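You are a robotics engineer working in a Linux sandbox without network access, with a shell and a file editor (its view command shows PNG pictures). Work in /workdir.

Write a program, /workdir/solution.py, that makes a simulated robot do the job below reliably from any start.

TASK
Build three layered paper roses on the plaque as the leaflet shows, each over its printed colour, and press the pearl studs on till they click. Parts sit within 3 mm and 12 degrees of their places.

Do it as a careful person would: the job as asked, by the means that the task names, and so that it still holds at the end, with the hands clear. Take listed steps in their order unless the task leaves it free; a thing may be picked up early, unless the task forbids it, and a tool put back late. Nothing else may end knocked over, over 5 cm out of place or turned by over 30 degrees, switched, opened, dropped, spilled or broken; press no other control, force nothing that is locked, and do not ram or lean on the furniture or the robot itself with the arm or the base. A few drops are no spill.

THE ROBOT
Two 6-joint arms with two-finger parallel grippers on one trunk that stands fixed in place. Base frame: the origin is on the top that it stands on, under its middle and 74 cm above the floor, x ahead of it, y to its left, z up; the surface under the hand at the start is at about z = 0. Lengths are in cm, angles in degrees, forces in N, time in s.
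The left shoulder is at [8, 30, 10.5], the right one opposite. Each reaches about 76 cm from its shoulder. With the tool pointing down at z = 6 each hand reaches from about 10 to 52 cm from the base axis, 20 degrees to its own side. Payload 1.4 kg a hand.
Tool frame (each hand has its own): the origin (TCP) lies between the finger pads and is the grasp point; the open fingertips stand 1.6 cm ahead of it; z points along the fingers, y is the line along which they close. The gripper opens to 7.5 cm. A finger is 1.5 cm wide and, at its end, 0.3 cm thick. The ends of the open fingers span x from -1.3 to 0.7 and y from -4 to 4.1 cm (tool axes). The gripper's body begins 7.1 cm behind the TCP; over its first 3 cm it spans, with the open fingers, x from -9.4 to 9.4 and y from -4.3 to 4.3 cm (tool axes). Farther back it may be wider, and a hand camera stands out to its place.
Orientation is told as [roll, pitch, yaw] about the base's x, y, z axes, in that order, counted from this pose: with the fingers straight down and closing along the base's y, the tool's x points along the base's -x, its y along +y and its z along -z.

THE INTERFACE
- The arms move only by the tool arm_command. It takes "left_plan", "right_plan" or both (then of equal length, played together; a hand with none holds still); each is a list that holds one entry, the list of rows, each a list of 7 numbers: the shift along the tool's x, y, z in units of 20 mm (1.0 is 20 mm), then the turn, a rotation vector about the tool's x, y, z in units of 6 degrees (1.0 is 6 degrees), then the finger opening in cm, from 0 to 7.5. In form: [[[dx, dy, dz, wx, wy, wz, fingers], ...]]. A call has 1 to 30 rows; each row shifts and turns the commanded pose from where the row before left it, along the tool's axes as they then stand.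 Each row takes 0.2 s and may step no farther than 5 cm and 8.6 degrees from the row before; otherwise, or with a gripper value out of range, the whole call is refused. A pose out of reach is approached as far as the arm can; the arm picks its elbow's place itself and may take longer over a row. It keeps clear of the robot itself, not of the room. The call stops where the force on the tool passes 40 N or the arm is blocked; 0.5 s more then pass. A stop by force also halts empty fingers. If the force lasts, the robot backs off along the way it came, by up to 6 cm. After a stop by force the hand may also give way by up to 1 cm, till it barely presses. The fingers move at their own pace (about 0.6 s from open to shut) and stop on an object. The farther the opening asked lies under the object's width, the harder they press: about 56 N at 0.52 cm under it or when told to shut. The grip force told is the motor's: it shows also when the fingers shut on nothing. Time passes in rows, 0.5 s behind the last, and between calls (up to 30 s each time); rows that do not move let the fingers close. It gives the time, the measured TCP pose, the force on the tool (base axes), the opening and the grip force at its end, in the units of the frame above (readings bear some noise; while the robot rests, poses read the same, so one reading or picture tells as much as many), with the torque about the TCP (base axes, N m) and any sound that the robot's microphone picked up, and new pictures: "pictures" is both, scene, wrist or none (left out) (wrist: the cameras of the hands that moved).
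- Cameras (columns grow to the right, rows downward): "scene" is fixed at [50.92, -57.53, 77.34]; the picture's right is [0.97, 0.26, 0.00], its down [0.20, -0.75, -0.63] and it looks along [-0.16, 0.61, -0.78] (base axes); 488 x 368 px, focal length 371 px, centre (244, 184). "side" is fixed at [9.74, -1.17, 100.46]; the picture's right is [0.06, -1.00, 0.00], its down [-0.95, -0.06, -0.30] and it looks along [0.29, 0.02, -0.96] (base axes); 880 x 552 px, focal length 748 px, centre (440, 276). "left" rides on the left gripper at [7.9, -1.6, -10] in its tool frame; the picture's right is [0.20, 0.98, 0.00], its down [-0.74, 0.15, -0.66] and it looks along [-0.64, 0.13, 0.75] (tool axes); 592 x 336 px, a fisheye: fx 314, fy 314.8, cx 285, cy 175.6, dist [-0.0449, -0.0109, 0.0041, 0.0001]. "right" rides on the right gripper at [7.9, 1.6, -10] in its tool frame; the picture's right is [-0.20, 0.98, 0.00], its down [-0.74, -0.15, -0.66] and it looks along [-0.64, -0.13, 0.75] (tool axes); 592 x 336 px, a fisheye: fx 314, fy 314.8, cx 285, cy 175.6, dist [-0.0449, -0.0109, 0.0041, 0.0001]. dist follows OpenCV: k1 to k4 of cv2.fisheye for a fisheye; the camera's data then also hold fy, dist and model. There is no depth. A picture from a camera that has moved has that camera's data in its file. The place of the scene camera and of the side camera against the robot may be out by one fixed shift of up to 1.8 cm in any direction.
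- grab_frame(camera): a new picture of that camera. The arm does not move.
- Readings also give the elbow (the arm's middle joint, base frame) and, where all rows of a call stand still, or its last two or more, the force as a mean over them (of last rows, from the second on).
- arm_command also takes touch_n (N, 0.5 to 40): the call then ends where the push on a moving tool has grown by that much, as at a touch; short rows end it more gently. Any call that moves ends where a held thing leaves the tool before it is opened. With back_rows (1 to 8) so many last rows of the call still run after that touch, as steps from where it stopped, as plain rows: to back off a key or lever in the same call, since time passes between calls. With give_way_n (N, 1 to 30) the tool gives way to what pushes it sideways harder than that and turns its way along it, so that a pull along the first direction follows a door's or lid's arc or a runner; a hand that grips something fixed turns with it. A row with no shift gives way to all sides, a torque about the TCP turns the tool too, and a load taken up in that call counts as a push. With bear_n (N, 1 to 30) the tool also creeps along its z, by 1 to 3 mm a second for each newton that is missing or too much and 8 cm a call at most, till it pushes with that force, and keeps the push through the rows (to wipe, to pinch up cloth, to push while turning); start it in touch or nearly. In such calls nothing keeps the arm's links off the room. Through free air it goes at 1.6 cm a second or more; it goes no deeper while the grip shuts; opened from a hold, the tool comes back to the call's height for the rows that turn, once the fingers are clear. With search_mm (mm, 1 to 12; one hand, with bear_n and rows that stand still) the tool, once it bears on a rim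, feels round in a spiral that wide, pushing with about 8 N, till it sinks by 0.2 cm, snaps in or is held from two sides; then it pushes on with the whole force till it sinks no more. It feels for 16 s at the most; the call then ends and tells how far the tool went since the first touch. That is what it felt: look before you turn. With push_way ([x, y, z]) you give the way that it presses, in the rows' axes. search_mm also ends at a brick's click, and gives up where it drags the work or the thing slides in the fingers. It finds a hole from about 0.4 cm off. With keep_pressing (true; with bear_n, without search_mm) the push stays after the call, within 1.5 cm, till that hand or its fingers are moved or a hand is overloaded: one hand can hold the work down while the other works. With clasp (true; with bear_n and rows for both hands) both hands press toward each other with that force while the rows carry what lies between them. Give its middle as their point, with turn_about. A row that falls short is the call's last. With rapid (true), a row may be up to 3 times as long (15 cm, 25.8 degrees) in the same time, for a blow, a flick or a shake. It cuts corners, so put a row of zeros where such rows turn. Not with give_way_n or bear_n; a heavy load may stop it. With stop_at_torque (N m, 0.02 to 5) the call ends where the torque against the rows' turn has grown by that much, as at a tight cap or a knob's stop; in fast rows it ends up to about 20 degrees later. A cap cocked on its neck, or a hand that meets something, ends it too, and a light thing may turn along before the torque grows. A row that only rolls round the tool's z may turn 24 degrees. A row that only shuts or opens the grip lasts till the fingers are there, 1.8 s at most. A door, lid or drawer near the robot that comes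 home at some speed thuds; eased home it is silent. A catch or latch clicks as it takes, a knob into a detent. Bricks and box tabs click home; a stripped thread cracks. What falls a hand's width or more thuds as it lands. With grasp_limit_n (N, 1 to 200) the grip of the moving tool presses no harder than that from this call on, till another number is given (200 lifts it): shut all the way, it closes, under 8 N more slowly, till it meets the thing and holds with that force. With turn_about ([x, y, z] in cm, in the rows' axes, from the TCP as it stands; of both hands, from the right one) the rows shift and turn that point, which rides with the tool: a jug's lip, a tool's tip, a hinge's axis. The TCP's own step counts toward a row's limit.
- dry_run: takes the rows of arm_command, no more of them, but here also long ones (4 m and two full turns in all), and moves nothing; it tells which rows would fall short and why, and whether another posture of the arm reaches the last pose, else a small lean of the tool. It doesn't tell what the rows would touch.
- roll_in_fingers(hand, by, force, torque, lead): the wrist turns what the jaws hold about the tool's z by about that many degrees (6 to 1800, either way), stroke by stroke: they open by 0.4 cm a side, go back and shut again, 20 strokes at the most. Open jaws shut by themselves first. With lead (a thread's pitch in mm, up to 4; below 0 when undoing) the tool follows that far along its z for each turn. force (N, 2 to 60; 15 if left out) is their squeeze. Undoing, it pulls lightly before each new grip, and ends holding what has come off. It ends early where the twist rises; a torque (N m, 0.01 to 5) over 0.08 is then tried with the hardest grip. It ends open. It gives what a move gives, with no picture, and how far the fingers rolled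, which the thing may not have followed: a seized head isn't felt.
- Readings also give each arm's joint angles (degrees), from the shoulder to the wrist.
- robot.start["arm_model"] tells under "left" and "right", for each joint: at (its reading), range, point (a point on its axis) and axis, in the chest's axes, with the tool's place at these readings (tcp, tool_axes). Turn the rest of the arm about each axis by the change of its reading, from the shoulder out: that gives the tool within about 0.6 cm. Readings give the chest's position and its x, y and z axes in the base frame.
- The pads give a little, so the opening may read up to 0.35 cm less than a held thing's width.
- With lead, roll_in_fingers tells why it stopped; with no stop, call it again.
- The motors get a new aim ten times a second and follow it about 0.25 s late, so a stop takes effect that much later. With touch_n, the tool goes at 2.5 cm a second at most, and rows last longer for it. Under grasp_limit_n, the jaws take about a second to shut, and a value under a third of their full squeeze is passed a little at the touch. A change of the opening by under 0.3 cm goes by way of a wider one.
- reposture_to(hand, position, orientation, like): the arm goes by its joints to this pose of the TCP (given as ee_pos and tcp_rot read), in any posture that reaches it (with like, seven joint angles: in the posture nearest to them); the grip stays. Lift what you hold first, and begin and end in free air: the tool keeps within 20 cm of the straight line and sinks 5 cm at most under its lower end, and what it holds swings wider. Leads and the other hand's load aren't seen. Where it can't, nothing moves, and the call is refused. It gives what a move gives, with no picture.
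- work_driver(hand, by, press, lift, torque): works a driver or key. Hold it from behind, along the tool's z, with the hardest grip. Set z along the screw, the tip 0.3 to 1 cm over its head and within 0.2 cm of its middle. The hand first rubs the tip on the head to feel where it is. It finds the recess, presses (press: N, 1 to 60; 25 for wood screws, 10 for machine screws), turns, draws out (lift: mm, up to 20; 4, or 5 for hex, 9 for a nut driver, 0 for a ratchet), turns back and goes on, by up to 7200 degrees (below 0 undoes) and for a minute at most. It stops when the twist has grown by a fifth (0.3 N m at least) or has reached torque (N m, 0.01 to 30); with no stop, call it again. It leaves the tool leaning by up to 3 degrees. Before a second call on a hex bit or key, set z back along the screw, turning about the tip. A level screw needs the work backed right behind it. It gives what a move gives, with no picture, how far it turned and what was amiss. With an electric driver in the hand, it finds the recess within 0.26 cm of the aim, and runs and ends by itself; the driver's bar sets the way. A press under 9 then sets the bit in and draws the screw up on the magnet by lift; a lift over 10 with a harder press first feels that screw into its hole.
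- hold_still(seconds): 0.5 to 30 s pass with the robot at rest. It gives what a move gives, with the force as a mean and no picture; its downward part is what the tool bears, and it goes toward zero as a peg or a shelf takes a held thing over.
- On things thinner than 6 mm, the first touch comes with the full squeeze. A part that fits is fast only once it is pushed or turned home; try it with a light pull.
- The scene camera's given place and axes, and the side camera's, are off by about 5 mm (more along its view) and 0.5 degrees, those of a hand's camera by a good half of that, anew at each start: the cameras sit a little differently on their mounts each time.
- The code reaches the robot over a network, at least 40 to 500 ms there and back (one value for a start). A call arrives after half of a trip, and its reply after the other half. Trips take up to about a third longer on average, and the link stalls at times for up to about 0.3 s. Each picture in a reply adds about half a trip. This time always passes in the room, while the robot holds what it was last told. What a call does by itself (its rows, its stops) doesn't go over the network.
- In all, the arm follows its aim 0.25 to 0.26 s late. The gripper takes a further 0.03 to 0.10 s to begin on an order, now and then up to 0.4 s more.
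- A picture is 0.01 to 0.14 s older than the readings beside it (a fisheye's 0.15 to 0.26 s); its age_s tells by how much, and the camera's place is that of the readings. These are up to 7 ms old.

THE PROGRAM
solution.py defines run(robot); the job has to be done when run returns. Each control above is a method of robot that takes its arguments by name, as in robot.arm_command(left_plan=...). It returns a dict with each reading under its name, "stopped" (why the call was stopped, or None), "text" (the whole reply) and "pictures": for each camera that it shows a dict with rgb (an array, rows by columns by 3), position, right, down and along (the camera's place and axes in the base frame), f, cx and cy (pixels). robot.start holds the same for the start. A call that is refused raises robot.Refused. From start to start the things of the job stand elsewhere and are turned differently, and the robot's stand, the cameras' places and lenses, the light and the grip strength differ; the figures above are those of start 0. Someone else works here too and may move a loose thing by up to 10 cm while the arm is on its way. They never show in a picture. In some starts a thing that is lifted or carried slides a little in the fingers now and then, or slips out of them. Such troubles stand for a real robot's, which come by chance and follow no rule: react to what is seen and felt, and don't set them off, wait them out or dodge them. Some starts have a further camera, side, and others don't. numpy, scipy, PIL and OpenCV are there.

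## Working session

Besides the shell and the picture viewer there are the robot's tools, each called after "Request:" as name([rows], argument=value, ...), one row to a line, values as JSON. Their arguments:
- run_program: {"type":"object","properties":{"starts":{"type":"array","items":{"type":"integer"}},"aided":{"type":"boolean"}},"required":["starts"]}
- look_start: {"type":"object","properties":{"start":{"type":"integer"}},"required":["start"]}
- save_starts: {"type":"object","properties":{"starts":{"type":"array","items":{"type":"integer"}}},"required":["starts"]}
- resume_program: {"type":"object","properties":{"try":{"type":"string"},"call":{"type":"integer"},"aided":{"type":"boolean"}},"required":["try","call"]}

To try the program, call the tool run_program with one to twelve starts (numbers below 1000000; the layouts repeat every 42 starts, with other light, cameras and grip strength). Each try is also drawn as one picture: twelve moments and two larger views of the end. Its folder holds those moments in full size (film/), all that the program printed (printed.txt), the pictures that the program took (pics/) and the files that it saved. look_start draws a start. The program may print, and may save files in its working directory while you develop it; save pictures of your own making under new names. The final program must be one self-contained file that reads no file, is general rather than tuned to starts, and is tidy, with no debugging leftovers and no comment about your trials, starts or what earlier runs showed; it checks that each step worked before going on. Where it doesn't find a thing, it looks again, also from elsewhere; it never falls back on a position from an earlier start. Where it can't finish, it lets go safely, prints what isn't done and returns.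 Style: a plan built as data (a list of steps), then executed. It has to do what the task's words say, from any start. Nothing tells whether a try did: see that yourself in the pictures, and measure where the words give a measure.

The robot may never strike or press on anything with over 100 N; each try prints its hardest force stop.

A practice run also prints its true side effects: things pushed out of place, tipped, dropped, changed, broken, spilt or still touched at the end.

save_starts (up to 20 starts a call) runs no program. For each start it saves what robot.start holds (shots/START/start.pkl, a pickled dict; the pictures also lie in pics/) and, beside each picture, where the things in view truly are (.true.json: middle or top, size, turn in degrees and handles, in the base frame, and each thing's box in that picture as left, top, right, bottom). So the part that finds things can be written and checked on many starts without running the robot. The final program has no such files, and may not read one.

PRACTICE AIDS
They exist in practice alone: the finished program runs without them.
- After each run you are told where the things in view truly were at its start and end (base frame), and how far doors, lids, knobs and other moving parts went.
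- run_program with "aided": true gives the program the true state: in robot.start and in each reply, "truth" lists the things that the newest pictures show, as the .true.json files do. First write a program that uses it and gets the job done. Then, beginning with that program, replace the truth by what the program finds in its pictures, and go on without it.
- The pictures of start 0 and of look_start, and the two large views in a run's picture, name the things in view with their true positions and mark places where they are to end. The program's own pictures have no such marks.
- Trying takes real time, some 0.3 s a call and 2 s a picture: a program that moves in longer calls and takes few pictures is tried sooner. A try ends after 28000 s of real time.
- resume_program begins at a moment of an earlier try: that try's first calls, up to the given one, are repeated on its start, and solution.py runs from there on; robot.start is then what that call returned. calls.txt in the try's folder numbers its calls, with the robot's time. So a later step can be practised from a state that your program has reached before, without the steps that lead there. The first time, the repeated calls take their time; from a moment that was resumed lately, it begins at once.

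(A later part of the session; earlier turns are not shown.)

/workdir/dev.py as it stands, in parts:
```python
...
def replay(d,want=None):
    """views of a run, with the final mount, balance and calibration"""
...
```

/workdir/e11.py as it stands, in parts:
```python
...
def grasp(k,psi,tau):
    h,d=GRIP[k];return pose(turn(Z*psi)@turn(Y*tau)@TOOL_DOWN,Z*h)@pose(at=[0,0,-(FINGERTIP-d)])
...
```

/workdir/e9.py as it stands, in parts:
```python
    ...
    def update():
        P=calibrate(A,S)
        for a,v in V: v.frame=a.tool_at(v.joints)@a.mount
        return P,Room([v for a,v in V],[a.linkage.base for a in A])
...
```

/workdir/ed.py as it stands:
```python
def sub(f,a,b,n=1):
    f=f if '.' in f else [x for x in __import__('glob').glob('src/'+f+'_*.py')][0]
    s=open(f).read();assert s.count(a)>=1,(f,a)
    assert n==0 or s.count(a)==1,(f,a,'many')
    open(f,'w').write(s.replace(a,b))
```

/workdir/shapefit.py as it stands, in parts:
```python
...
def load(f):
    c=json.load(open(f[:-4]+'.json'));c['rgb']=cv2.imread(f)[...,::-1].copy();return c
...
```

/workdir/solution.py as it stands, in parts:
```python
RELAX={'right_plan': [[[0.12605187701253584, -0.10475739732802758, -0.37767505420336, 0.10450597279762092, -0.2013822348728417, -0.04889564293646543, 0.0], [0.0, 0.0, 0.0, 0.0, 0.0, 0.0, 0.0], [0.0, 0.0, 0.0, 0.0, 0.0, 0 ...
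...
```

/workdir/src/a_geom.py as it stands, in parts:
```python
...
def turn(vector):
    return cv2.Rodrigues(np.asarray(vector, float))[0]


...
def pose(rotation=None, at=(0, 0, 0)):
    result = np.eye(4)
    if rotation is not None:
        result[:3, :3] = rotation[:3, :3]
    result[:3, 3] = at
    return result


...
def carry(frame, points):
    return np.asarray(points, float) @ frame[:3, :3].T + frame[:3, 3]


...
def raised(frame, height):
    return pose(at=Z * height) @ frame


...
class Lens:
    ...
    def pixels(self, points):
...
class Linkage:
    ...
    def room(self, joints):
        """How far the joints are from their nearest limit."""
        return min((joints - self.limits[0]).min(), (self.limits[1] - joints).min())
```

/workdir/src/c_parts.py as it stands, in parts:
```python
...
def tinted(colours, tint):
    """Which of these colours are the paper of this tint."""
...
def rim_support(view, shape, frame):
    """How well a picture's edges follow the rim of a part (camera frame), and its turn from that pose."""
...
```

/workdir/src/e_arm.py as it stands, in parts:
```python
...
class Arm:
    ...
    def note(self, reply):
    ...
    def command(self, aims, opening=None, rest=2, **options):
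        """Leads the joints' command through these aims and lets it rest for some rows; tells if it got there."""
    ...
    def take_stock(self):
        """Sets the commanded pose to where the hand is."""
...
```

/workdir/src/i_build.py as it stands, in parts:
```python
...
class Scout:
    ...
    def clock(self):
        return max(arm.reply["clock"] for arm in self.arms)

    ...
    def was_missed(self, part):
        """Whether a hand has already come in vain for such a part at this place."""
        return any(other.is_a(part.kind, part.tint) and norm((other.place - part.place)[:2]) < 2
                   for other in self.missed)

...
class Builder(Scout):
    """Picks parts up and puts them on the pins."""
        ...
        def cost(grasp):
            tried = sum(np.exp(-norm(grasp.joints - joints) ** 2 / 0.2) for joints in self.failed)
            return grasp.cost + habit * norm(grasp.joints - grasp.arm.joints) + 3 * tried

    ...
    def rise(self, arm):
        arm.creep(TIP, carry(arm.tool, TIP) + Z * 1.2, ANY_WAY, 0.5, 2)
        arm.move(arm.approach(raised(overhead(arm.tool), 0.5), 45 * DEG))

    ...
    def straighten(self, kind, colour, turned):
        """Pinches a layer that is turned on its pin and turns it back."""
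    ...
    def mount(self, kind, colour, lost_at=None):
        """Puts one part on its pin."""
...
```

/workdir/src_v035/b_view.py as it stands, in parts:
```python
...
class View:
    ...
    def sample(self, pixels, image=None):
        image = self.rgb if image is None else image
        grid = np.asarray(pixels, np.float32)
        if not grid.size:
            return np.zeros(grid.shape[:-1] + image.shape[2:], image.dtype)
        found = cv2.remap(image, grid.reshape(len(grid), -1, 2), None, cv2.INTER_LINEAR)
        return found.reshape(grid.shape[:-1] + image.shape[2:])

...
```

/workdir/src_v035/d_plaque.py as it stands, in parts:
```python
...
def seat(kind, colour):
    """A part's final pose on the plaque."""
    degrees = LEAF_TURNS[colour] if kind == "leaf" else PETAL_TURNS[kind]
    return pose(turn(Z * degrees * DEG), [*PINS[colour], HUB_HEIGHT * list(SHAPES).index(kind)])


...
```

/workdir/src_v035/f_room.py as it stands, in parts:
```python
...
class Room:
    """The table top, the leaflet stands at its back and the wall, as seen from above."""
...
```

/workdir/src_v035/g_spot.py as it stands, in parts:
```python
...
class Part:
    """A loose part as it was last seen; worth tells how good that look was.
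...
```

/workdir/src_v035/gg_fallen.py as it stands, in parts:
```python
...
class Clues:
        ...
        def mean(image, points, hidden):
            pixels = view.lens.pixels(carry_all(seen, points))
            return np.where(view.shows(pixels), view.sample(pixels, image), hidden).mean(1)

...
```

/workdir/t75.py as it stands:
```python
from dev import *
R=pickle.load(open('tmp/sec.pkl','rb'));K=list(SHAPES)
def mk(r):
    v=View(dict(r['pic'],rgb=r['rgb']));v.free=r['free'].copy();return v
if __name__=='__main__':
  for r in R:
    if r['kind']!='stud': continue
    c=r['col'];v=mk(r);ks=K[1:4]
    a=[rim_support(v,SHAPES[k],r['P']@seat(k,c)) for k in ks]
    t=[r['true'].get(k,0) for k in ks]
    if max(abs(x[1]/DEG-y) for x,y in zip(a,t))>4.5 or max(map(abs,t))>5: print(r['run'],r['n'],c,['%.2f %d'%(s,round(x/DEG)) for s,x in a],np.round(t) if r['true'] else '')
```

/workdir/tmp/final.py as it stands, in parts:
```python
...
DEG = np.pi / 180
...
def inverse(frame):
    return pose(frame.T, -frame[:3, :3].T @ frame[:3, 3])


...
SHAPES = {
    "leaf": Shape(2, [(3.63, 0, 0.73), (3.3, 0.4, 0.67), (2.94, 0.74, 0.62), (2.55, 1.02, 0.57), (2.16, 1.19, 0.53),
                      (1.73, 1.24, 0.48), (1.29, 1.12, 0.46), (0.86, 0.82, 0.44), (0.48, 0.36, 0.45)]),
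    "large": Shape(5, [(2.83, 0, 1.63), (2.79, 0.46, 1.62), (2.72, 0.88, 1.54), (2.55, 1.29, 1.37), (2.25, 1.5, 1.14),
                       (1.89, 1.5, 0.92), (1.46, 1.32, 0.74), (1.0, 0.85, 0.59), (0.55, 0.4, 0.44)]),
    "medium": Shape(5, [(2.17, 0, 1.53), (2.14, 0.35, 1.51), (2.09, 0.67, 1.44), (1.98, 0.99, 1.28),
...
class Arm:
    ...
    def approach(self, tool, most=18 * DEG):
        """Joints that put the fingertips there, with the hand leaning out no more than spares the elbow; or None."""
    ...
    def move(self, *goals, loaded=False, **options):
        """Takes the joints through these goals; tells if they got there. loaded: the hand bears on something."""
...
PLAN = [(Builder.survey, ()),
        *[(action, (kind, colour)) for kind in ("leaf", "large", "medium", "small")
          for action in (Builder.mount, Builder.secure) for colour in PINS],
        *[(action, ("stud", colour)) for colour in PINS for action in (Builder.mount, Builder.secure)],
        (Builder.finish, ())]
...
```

View /workdir/tmp/m1.png

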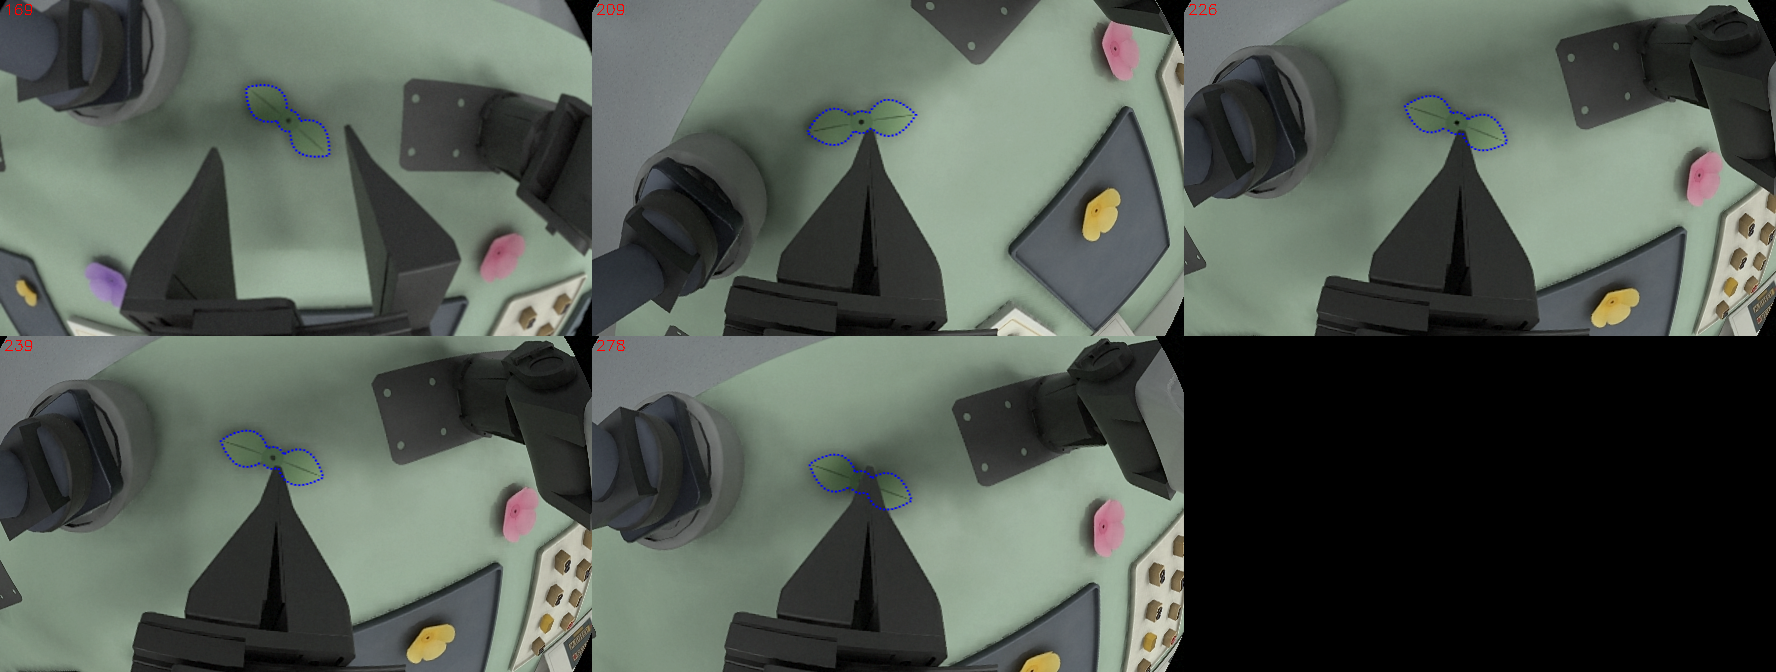

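View /workdir/tmp/m.png

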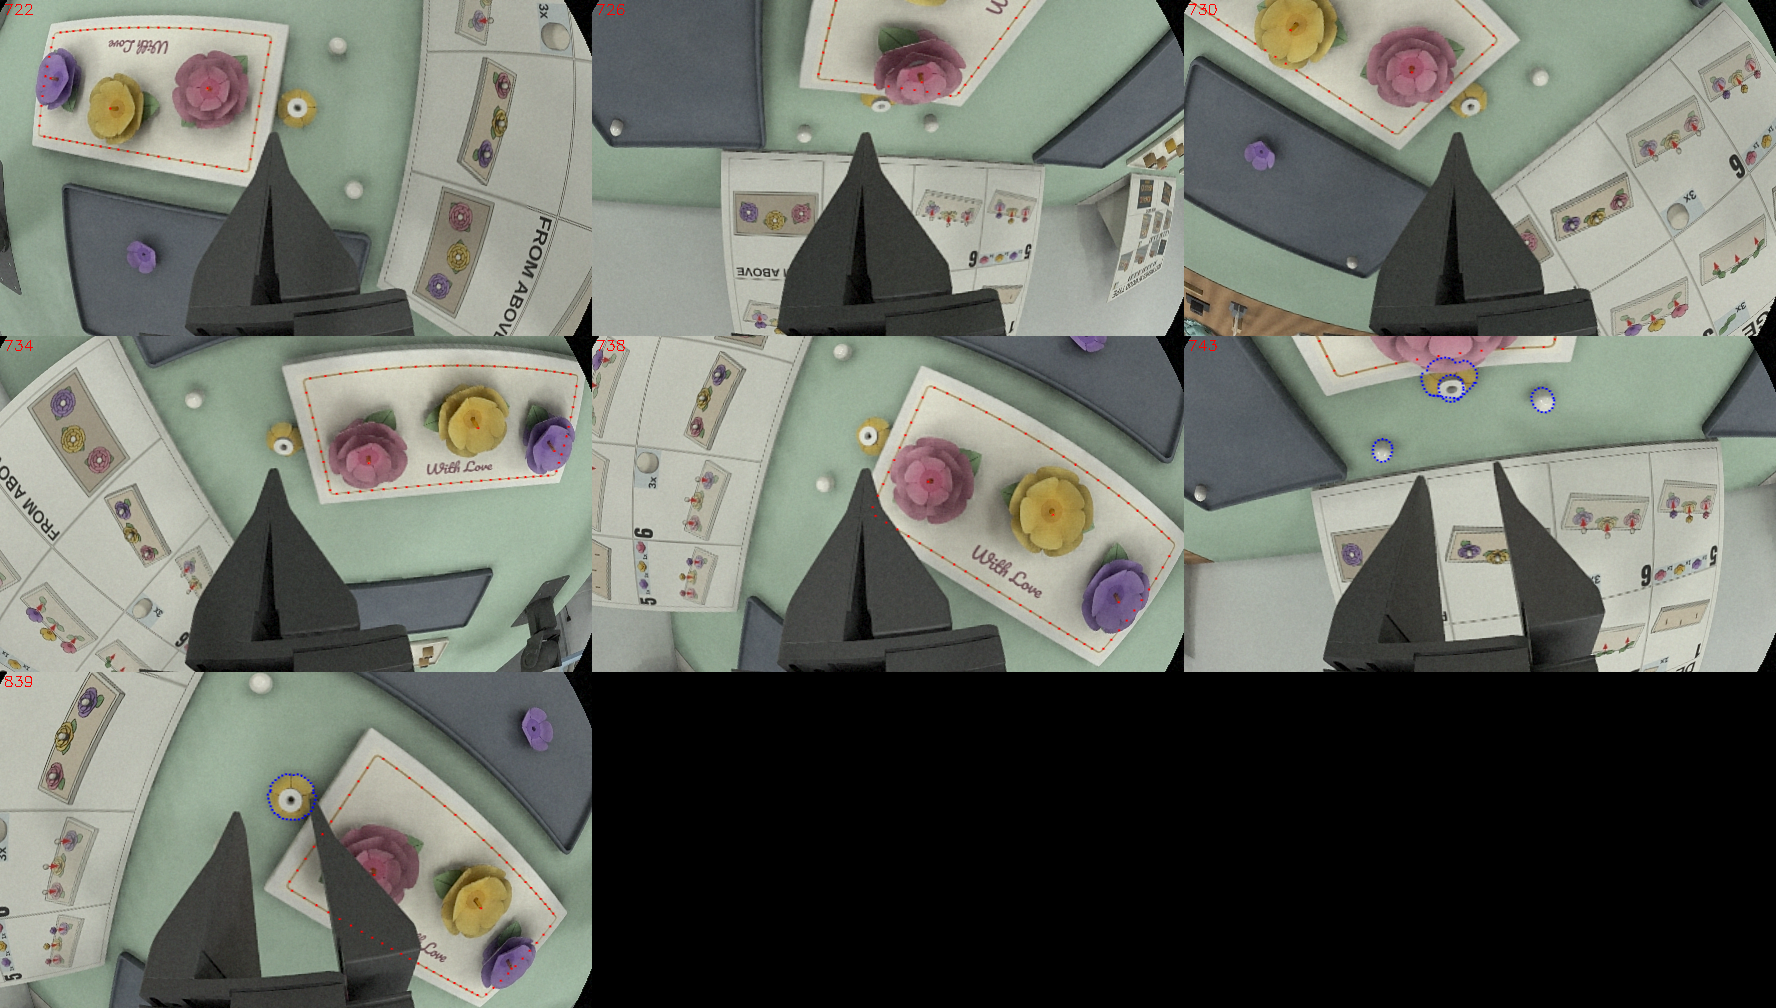

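```bash
cd /workdir; python - <<'E'
from ed import sub
sub('i','if grasp.cost < SLIDING), key=cost)[:12]','if cost(grasp) < SLIDING), key=cost)[:12]')
sub('i','''in this view; tells if it is still there."""
''','''in this view; tells if it is still there.

        One that was found again where it had been missed may be mostly hidden from here.
        """
''')
sub('i','return support > 0.45','return support > (0.15 if self.was_missed(part) else 0.45)')
sub('i','''                elif askew:
''','''                elif kind == "large" and abs(turns["leaf"]) > 11 * DEG:
                    self.remount(kind, colour, turns[kind])
                elif askew:
''')
sub('i','''    def secure(self, kind, colour):''','''    def remount(self, kind, colour, turned):
        """Takes a layer off its pin, so that the one below can be turned back, and puts it on again."""
        on_plaque = seat(kind, colour) @ pose(turn(Z * turned))
        self.parts.append(Part(kind, colour, self.room.plaque @ on_plaque, 1, True, on_plaque))
        self.built[colour].pop()
        self.mount(kind, colour)

    def secure(self, kind, colour):''')
E
cat > x_res.py <<'E'
# development only: a Builder as it was at a call of an earlier try
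def restore(robot,d,n,built):
    L,s=_pk.load(open('/workdir/runs/'+d+'/log.pkl','rb'))
    class Rb: start=s
    b=Builder(Rb);A={a.name:a for a in b.arms}
    for l in L[:n]:
        if 'frame' in l: a=A[l['arm']];a.mount,a.balance,a.error=l['mount'],l['balance'],l['error']
        if 'room' in l: b.room=Room.__new__(Room);b.room.__dict__.update(l['room'])
        if 'held' in l: b.H=l['held']
        if 'left_ee_pos' in l['r']:
            for a in A.values():
                a.note(l['r']);a.robot=robot;a.aim=a.joints
                if a.name+'_plan' in l['kw']: a.opening=l['kw'][a.name+'_plan'][0][-1][6]
    b.built={c:list(SHAPES)[:k] for c,k in zip(PINS,built)};b.deadline=b.clock()+900
    return b
E
cat > x_a.py <<'E'
def _run(robot):
    b=restore(robot,'035_start70',1018,(5,5,5));a=b.arms[1];robot.arm_command(**RELAX)
    a.command([],opening=1.7,rest=4);a.take_stock();b.rise(a);b.secure('stud','purple')
E
cat src/*.py devlog.py tmp/relax70.txt x_res.py x_a.py > solution.py
```

```text
(no output)
```

Request:
resume_program(try="035_start70", call=1018, aided=true)

```text
start 70: the program ran to its end; ended at 1431 s after 23 calls; force stops 0; side effects: none; picture: runs/040_start70/film.png
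truly, at the start (base frame, cm): rose plaque middle [35.9, -13.1, 2.0], turned -94.0 degrees; paper leaf pair middle [27.3, 10.3, 0.8], turned -23.0 degrees; large pink petal layer middle [9.6, -8.6, 0.8], turned 23.0 degrees; medium pink petal layer middle [36.8, -55.3, 0.8], turned 110.0 degrees; small pink petal layer middle [10.7, -41.0, 0.6], turned -166.0 degrees; paper leaf pair middle [37.2, 12.4, 0.8], turned -138.0 degrees; large yellow petal layer middle [40.8, 22.4, 0.9], turned -165.0 degrees; medium yellow petal layer middle [20.5, -19.5, 0.8], turned 116.0 degrees; small yellow petal layer middle [24.4, -29.0, 0.7], turned -38.0 degrees; paper leaf pair middle [21.4, -10.1, 0.4], turned -68.0 degrees; large purple petal layer middle [45.9, 8.5, 1.2], turned -100.0 degrees; medium purple petal layer middle [35.1, -46.0, 1.2], turned 80.0 degrees; small purple petal layer middle [61.4, -41.0, 0.6], turned -9.0 degrees; pearl stud middle [50.7, -8.8, 0.7], turned 92.0 degrees; pearl stud middle [36.5, -28.8, 0.7], turned -29.0 degrees; brass wedge middle [40.8, 32.8, 1.5], turned -94.0 degrees
truly, at the end (base frame, cm): rose plaque middle [35.9, -13.1, 2.0], turned -94.0 degrees; paper leaf pair middle [34.9, -20.8, 2.0], turned -149.0 degrees; large pink petal layer middle [36.0, -5.3, 2.9], turned -58.0 degrees; medium pink petal layer middle [36.0, -5.2, 3.3], turned -166.0 degrees; small pink petal layer middle [36.1, -5.2, 3.6], turned -58.0 degrees; paper leaf pair middle [36.0, -5.2, 2.0], turned 140.0 degrees; large yellow petal layer middle [37.7, -13.2, 2.9], turned 158.0 degrees; medium yellow petal layer middle [37.7, -13.2, 3.3], turned 49.0 degrees; small yellow petal layer middle [37.7, -13.2, 3.6], turned -130.0 degrees; paper leaf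 pair middle [37.6, -13.2, 2.0], turned -83.0 degrees; large purple petal layer middle [34.9, -20.8, 2.9], turned -129.0 degrees; medium purple petal layer middle [34.9, -20.8, 3.3], turned -165.0 degrees; small purple petal layer middle [35.0, -20.8, 3.6], turned 16.0 degrees; pearl stud middle [34.9, -20.8, 4.2], turned 55.0 degrees; pearl stud middle [36.1, -5.3, 4.2], turned -61.0 degrees; grey petal tray middle [37.8, -40.0, 0.6], turned -90.0 degrees
END (15, [])
cpu 2 pics 3
```

```bash
cd /workdir; cat runs/040_start70/trace.txt | grep -v " rim " | cut -c1-120
```

```text
#5 SECURE stud purple
#9   =>  (array([-0.05, -0.06,  0.30]), 0, -1)
#9   turns [0, 0, 0, 4, 0] [0, 1, 1, 2, -1]
#16       arm_command ['heard: snap']
#19   pressed [0.6, 0.8, -3.0]
#23   =>  (array([-0.05, -0.06,  0.10]), 0, -1)
#23   turns [-2, 0, 2, 2, 0] [0, 1, 1, 2, -1]
```

```bash
cd /workdir; cat > x_a.py <<'E'
def _run(robot):
    robot.grab_frame(camera='right');robot.arm_command(**RELAX);robot.arm_command(right_plan=[[[0.]*6+[0]]*4],grasp_limit_n=3);r=robot.arm_command(right_plan=[[[0.]*6+[1.7]]*4])
    b=restore(robot,'035_start70',1018,(5,5,5));a=b.arms[1];a.note(r);a.opening=1.7
    a.take_stock();b.rise(a);b.clicked.update(pink=True,yellow=True)
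    for k,c,t in((None,'purple',0),('small','yellow',22),('medium','pink',-15),('small','purple',-15),('large','yellow',12)):
        b.deadline=b.clock()+900
        try:
            if k: b.straighten(k,c,t*DEG)
            b.secure('stud',c)
        except (Trouble,Hopeless) as e: print(c,e)
E
cat src/*.py devlog.py tmp/relax70.txt x_res.py x_a.py > solution.py
```

```text
(no output)
```

Request:
resume_program(try="035_start70", call=1018, aided=true)

```text
start 70: the program ran to its end; ended at 2334 s after 663 calls; force stops 0; side effects: none; picture: runs/041_start70/film.png
truly, at the start (base frame, cm): rose plaque middle [35.9, -13.1, 2.0], turned -94.0 degrees; paper leaf pair middle [27.3, 10.3, 0.8], turned -23.0 degrees; large pink petal layer middle [9.6, -8.6, 0.8], turned 23.0 degrees; medium pink petal layer middle [36.8, -55.3, 0.8], turned 110.0 degrees; small pink petal layer middle [10.7, -41.0, 0.6], turned -166.0 degrees; paper leaf pair middle [37.2, 12.4, 0.8], turned -138.0 degrees; large yellow petal layer middle [40.8, 22.4, 0.9], turned -165.0 degrees; medium yellow petal layer middle [20.5, -19.5, 0.8], turned 116.0 degrees; small yellow petal layer middle [24.4, -29.0, 0.7], turned -38.0 degrees; paper leaf pair middle [21.4, -10.1, 0.4], turned -68.0 degrees; large purple petal layer middle [45.9, 8.5, 1.2], turned -100.0 degrees; medium purple petal layer middle [35.1, -46.0, 1.2], turned 80.0 degrees; small purple petal layer middle [61.4, -41.0, 0.6], turned -9.0 degrees; pearl stud middle [50.7, -8.8, 0.7], turned 92.0 degrees; pearl stud middle [36.5, -28.8, 0.7], turned -29.0 degrees; brass wedge middle [40.8, 32.8, 1.5], turned -94.0 degrees
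truly, at the end (base frame, cm): rose plaque middle [35.8, -13.0, 2.0], turned -93.0 degrees; paper leaf pair middle [34.9, -20.8, 2.0], turned -148.0 degrees; large pink petal layer middle [35.9, -5.2, 2.9], turned -62.0 degrees; medium pink petal layer middle [35.9, -5.2, 3.3], turned -167.0 degrees; small pink petal layer middle [35.8, -5.2, 3.6], turned -65.0 degrees; paper leaf pair middle [35.9, -5.1, 2.0], turned 139.0 degrees; large yellow petal layer middle [37.6, -13.0, 2.9], turned 133.0 degrees; medium yellow petal layer middle [37.6, -13.1, 3.3], turned -104.0 degrees; small yellow petal layer middle [37.6, -13.1, 3.6], turned 53.0 degrees; paper leaf pair middle [37.6, -13.0, 2.0], turned -92.0 degrees; large purple petal layer middle [34.9, -20.7, 2.9], turned -127.0 degrees; medium purple petal layer middle [34.9, -20.7, 3.3], turned -160.0 degrees; small purple petal layer middle [34.9, -20.7, 3.6], turned 23.0 degrees; pearl stud middle [34.9, -20.7, 4.4], turned 56.0 degrees; pearl stud middle [37.5, -8.3, 2.3], turned 83.0 degrees; pearl stud middle [35.8, -5.2, 4.2], turned -60.0 degrees
yellow stud: it slipped out of the fingers; trying again
purple it slipped out of the fingers
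yellow it doesn't sit as it should
END (15, ['large pink 0.09 -5', 'small pink 0.01 -8', 'large yellow 0.09 -26', 'medium yellow 0.01 -11', 'small yellow 0.01 -34', 'leaf yellow 0.09 -9', 'medium purple 0.11 5', 'small purple 0.11 8', 'stud purple 0.32 0', 'stud yellow 1.02 0'])
cpu 32 pics 66
```

```bash
cd /workdir; cat runs/041_start70/trace.txt | grep -v " rim \|=>\| down" | cut -c1-120
```

```text
#7 SECURE stud purple
#11   turns [0, 2, 6, 2, 0] [0, 1, 4, 3, 1]
#18       arm_command ['heard: snap']
#21   pressed [0.3, -0.5, -3.5]
#25   turns [0, 2, 4, 2, 0] [0, 1, 4, 3, 1]
#25   STRAIGHTEN small yellow 0.3839724354387525
#40 SECURE stud yellow
#44   turns [0, -2, -16, -6, 0] [0, -2, -18, -4, 2]
#44   STRAIGHTEN medium yellow -0.27925268031909223
#54       arm_command ['heard: pop', 'stopped in row 5 (right hand): the held thing left the tool; the commanded pose is
#55   !! straighten it slipped out of the fingers
#55 MOUNT stud yellow [ 37.88 -13.35   0.00]
#78     clues ['0.99P', '0.97P', '0.88', '0.97', '0.98P']
#78   EXAMINE stud pearl [ 37.88 -13.35   0.00] -> (array([ 37.79, -13.22,   4.26]), 0, True, True) ([37.6, -13.2, 4.4],
#82   turns [0, -4, -26, -30, 0] [0, -4, -27, -33, -5]
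#82   STRAIGHTEN small yellow -0.5235987755982987
#102   turns [-2, 2, -22, 0, 0] [-2, 1, -24, -1, -5]
#102   STRAIGHTEN medium yellow -0.38397243543875215
#121   turns [-2, 6, -2, 20, 0] [-1, 5, -2, 21, -5]
#121   STRAIGHTEN small yellow 0.3490658503988673
#140   turns [0, 6, -2, 0, 0] [-2, 5, -2, -1, -1]
#140   STRAIGHTEN medium pink -0.2617993877991494
#157 SECURE stud pink
#161   turns [-2, 0, 10, 14, 0] [-1, 1, 11, 10, 3]
#161   STRAIGHTEN small pink 0.24434609527920736
#170       arm_command ['heard: pop']
#179   turns [-2, -2, 0, -2, 0] [-2, -2, 2, -2, -1]
#200       arm_command ['heard: snap']
#201       arm_command ['heard: pop']
#203   pressed [1.3, 1.4, -2.9]
#207   turns [-2, -4, -2, -8, 0] [-3, -4, -2, -8, 4]
#215       arm_command ['heard: snap']
#219   pressed [-6.0, -4.7, -3.7]
#223   turns [-4, -4, -2, -8, 0] [-3, -4, -2, -8, 4]
#223   STRAIGHTEN small purple -0.2617993877991494
#232       arm_command ['stopped in row 8 (right hand): the held thing left the tool; the commanded pose is now the meas
#233   !! straighten it slipped out of the fingers
#233   STRAIGHTEN large yellow 0.20943951023931956
#236       arm_command ['heard: pop']
#247 SECURE stud yellow
#255   refound [ 35.79 -12.98] -93
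#255   turns [-8, -8, -10, 18, 0] [-5, -9, -13, -14, -5]
#283   pressed [0.3, 0.3, -4.3]
#291   refound [ 35.78 -12.97] -94
#291   turns [-10, -14, 10, -6, 0] [-3, -15, 8, -10, -4]
#316   pressed [0.5, 0.1, -3.7]
#324   refound [ 35.77 -12.94] -93
#324   turns [-4, -18, 14, -6, 0] [-3, -15, 8, -10, -4]
#352   pressed [-0.5, -0.1, -3.1]
#360   refound [ 35.78 -12.91] -93
#360   turns [-6, -16, 24, -16, 0] [-3, -16, 6, -14, -4]
#385   pressed [-0.9, -1.2, -4.4]
#393   refound [ 35.78 -12.99] -93
#393   turns [-12, -18, 18, -24, 0] [-4, -18, 3, -16, -4]
#420   pressed [-0.4, 0.8, -3.5]
#428   refound [ 35.78 -12.95] -93
#428   turns [-12, -18, 6, -18, 0] [-5, -19, 1, -20, -4]
#454   pressed [0.7, 0.8, -3.6]
#462   refound [ 35.81 -12.99] -93
#462   turns [-6, -18, 20, -26, 0] [-5, -20, -2, -26, -4]
#488   pressed [0.4, 0.1, -3.3]
#496   refound [ 35.80 -12.97] -93
#496   turns [-4, -24, 14, -32, 0] [-7, -24, -7, -33, -4]
#523   pressed [-0.4, -0.9, -3.3]
#531   refound [ 35.78 -12.91] -93
#531   turns [0, -26, -6, -36, 0] [-7, -24, -8, -33, -4]
#558   pressed [-0.4, 0.4, -2.9]
#566   refound [ 35.76 -12.99] -93
#566   turns [-4, -24, -10, -34, 0] [-8, -25, -9, -34, -4]
#592   pressed [0.4, -0.4, -3.5]
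#600   refound [ 35.77 -12.91] -93
#600   turns [0, -24, -10, 32, 0] [-8, -25, -11, -36, -4]
#630   pressed [1.1, 0.3, -4.2]
#638   refound [ 35.77 -13.04] -93
#638   turns [-14, -24, 18, -34, 0] [-9, -26, -11, -33, -4]
#663   pressed [0.6, 0.7, -4.0]
#663   !! secure it doesn't sit as it should
```

```bash
cd /workdir; grep -h " rim " runs/041_start70/trace.txt | tail -8 | tr '\n' ' '; echo; grep -A3 " rim 0\.[0-6]\| rim 0.70" runs/03[45]*/trace.txt | sed 's/runs.//;s/.trace.txt//;s/  */ /g' | cut -c1-90 | head -50; cat > t81.py <<'E'
from t75 import *
def test(v,P,c):
    col=v.sample(v.lens.pixels(carry(P@raised(seat('stud',c),.15),SHAPES['stud'].inside)));return tinted(col,c).mean(),tinted(col,'pearl').mean()
A=np.array([test(mk(r),r['P'],r['col']) for r in R if r['kind']=='stud']);print('stud',np.unique(A,axis=0,return_counts=True))
A=np.array([test(mk(r),r['P'],r['col']) for r in R if r['kind']=='small']);print('bare',np.unique(A,axis=0,return_counts=True))
_,V,L=replay('runs/041_start70',lambda n:n in(255,291,324));print([[test(v,v.log['plaque'],c) for c in PINS] for v in V])
E
python t81.py | sed 's/np.float64//g' | tr -d '\n'
```

```text
#600     rim 0.87 #600     rim 0.99 #600     rim 0.46 #634     rim 0.57 #638     rim 0.80 #638     rim 0.82 #638     rim 0.99 #638     rim 0.45 Traceback (most recent call last):
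  File "/workdir/t81.py", line 4, in <module>
    A=np.array([test(mk(r),r['P'],r['col']) for r in R if r['kind']=='stud']);print('stud',np.unique(A,axis=0,return_counts=True))
                ~~~~^^^^^^^^^^^^^^^^^^^^^^^
  File "/workdir/t81.py", line 3, in test
    col=v.sample(v.lens.pixels(carry(P@raised(seat('stud',c),.15),SHAPES['stud'].inside)));return tinted(col,c).mean(),tinted(col,'pearl').mean()
                                                                                                  ~~~~~~^^^^^^^
  File "src/c_parts.py", line 12, in tinted
    hue, strength, value = np.moveaxis(cv2.cvtColor(colours.astype(np.float32), cv2.COLOR_RGB2HSV), -1, 0)
                                       ~~~~~~~~~~~~^^^^^^^^^^^^^^^^^^^^^^^^^^^^^^^^^^^^^^^^^^^^^^^
cv2.error: OpenCV(4.12.0) /io/opencv/modules/imgproc/src/color.simd_helpers.hpp:92: error: (-15:Bad number of channels) in function 'cv::impl::{anonymous}::CvtHelper<VScn, VDcn, VDepth, sizePolicy>::CvtHelper(cv::InputArray, cv::OutputArray, int) [with VScn = cv::impl::{anonymous}::Set<3, 4>; VDcn = cv::impl::{anonymous}::Set<3>; VDepth = cv::impl::{anonymous}::Set<0, 5>; cv::impl::{anonymous}::SizePolicy sizePolicy = cv::impl::<unnamed>::NONE; cv::InputArray = const cv::_InputArray&; cv::OutputArray = const cv::_OutputArray&]'
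> Invalid number of channels in input image:
>     'VScn::contains(scn)'
> where
>     'scn' is 1
```

```bash
cd /workdir; grep -B1 -A1 "refound" runs/03[45]*/trace.txt | sed 's/runs.//;s/.trace.txt//;s/  */ /g' | cut -c1-70 | grep -v "^--" | paste - - - | head -30; sed -i "s/SHAPES\['stud'\].inside)));/SHAPES['stud'].inside))[None]);/" t81.py; cat >> t81.py <<'E'
for lo,up in(('small','stud'),('medium','small'),('large','medium')):
    print('\n',up,np.percentile([rim_support(mk(r),SHAPES[up],r['P']@raised(seat(up,r['col']),.15*(up=='stud')))[0] for r in R if r['kind']==lo],[50,80,90,95,100]))
E
python t81.py | sed 's/np.float64//g' | tr -d '\n'
```

```text
034_start53-#606 !! track_plaque the plaque isn't where it was	034_start53:#610 refound [33.38 -2.52] -179	034_start53-#614 held [-0.14 -0.02 2.43] lean 0 z 6.03 0.9 3.06
034_start53-#614 !! track_plaque the plaque isn't where it was	034_start53:#618 refound [33.41 -2.49] -180	034_start53-#622 held [-0.14 -0.02 2.43] lean 0 z 6.18 0.94 3.06
034_start53-#622 !! track_plaque the plaque isn't where it was	034_start53:#626 refound [33.42 -2.53] -180	034_start53-#631 over [ 36 20 93 63 5 -90]
034_start59-#891 !! track_plaque the plaque isn't where it was	034_start59:#895 refound [ 35.91 5.43] -90	034_start59-#899 held [ 0.07 0.00 2.33] lean 5 z 6.41 0.92 1.24
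034_start59-#899 !! track_plaque the plaque isn't where it was	034_start59:#903 refound [ 35.89 5.41] -90	034_start59-#907 held [ 0.07 0.00 2.33] lean 4 z 6.42 0.92 1.24
034_start59-#907 !! track_plaque the plaque isn't where it was	034_start59:#911 refound [ 35.88 5.40] -90	034_start59-#914 over [ 34 38 65 83 1 -75]
034_start66-#715 !! track_plaque the plaque isn't where it was	034_start66:#719 refound [ 30.62 -11.16] 178	034_start66-#723 held [-0.10 -0.01 2.37] lean 0 z 6.39 0.93 3.07
034_start66-#723 !! track_plaque the plaque isn't where it was	034_start66:#727 refound [ 30.65 -11.17] 178	034_start66-#731 held [-0.10 -0.01 2.37] lean 0 z 6.39 0.99 3.07
034_start66-#731 !! track_plaque the plaque isn't where it was	034_start66:#735 refound [ 30.66 -11.19] 178	034_start66-#738 over [ 27 8 108 64 -1 -80]
stud (array([[0., 1.]]), array([109]))bare (array([[0.8, 0. ],       [1. , 0. ]]), array([16, 54]))Traceback (most recent call last):
  File "/workdir/t81.py", line 6, in <module>
    _,V,L=replay('runs/041_start70',lambda n:n in(255,291,324));print([[test(v,v.log['plaque'],c) for c in PINS] for v in V])
          ~~~~~~^^^^^^^^^^^^^^^^^^^^^^^^^^^^^^^^^^^^^^^^^^^^^^^
  File "/workdir/dev.py", line 27, in replay
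    LOG,s=pickle.load(open(d+'/log.pkl','rb'));rb=Rb();rb.start=s;A={n:Arm(rb,n) for n in ('left','right')};V=[]
                                                                       ~~~^^^^^^
  File "src/e_arm.py", line 60, in __init__
    self.mount = inverse(self.read) @ camera_pose(robot.start["pictures"][name])
                                                  ~~~~~~~~~~~~~~~~~~~~~~~^^^^^^
KeyError: 'left'
```

```bash
cd /workdir; python - <<'E'
from ed import sub
sub('i','''            if rim_support(view, SHAPES[kind], inverse(view.frame) @ seated)[0] > 0.7:
''','''            inside = view.sample(view.pixels(carry(seated, [SHAPES[kind].inside])))
            bare = kind == "stud" and tinted(inside, colour).mean() > 0.5
            if not bare and rim_support(view, SHAPES[kind], inverse(view.frame) @ seated)[0] > 0.7:
''')
sub('i','''        arm.command([], opening=0, rest=8, grasp_limit_n=3)
        goals = [frame @ pose(turn(-Z * turned * share)) @ inverse(frame) @ arm.tool for share in (0.25, 0.5, 0.75, 1)]
        with contextlib.suppress(Dropped):
            arm.move(*map(arm.approach, goals), loaded=True)
''','''        backs = [frame @ pose(turn(-Z * turned * share)) @ inverse(frame) for share in (0.25, 0.5, 0.75, 1)]
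        with contextlib.suppress(Dropped):
            arm.command([], opening=grip.width - 0.5, rest=8, grasp_limit_n=3)
            arm.move(*[arm.approach(back @ arm.tool) for back in backs], loaded=True)
''')
E
sed -i '/041_start70/d' t81.py; python t81.py | tail -6; cat > x_inj.py <<'E'
# development only: in some starts, lay the pink leaf askew and leave it so till the large layer is on
_ot=on_tip;_run0=_run
def _run(robot):
    global on_tip
    if list(robot.start['left_ee_pos']) in INJ:
        on_tip=lambda k,c:_ot(k,c)@pose(turn(Z*DEG*18*((k,c)==('leaf','pink'))))
        PLAN.remove(next(s for s in PLAN if s[0].__name__=='secure' and s[1]==('leaf','pink')));print('INJECTED')
    _run0(robot)
E
cat src/*.py > tmp/final.py; awk 'length>120' src/*.py; python tmp/names.py tmp/final.py | grep -v "unused local"
```

```text
 stud [0.516 0.58  0.602 0.633 0.767]

 small [0.358 0.398 0.419 0.425 0.477]

 medium [0.376 0.423 0.435 0.444 0.965]
unused []
```

Request:
save_starts(starts=[126,128])

```text
shots/126: start.pkl, pics/000_scene.true.json, pics/000_right.true.json, pics/000_left.true.json, pics/000_side.true.json
shots/128: start.pkl, pics/000_scene.true.json, pics/000_right.true.json, pics/000_left.true.json, pics/000_side.true.json
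```

```bash
cd /workdir; python - <<'E'
import pickle
open('tmp/inj.txt','w').write('INJ=%r\n'%[list(pickle.load(open('shots/%d/start.pkl'%n,'rb'))['left_ee_pos']) for n in (126,128)])
E
cat tmp/inj.txt; cat src/*.py devlog.py tmp/inj.txt x_inj.py > solution.py; python -c "import solution"; df -h . | tail -1
```

```text
INJ=[[40.0, 29.13, 11.67], [39.94, 29.22, 11.57]]
/dev/vda        252G   16G   66G  20% /
```

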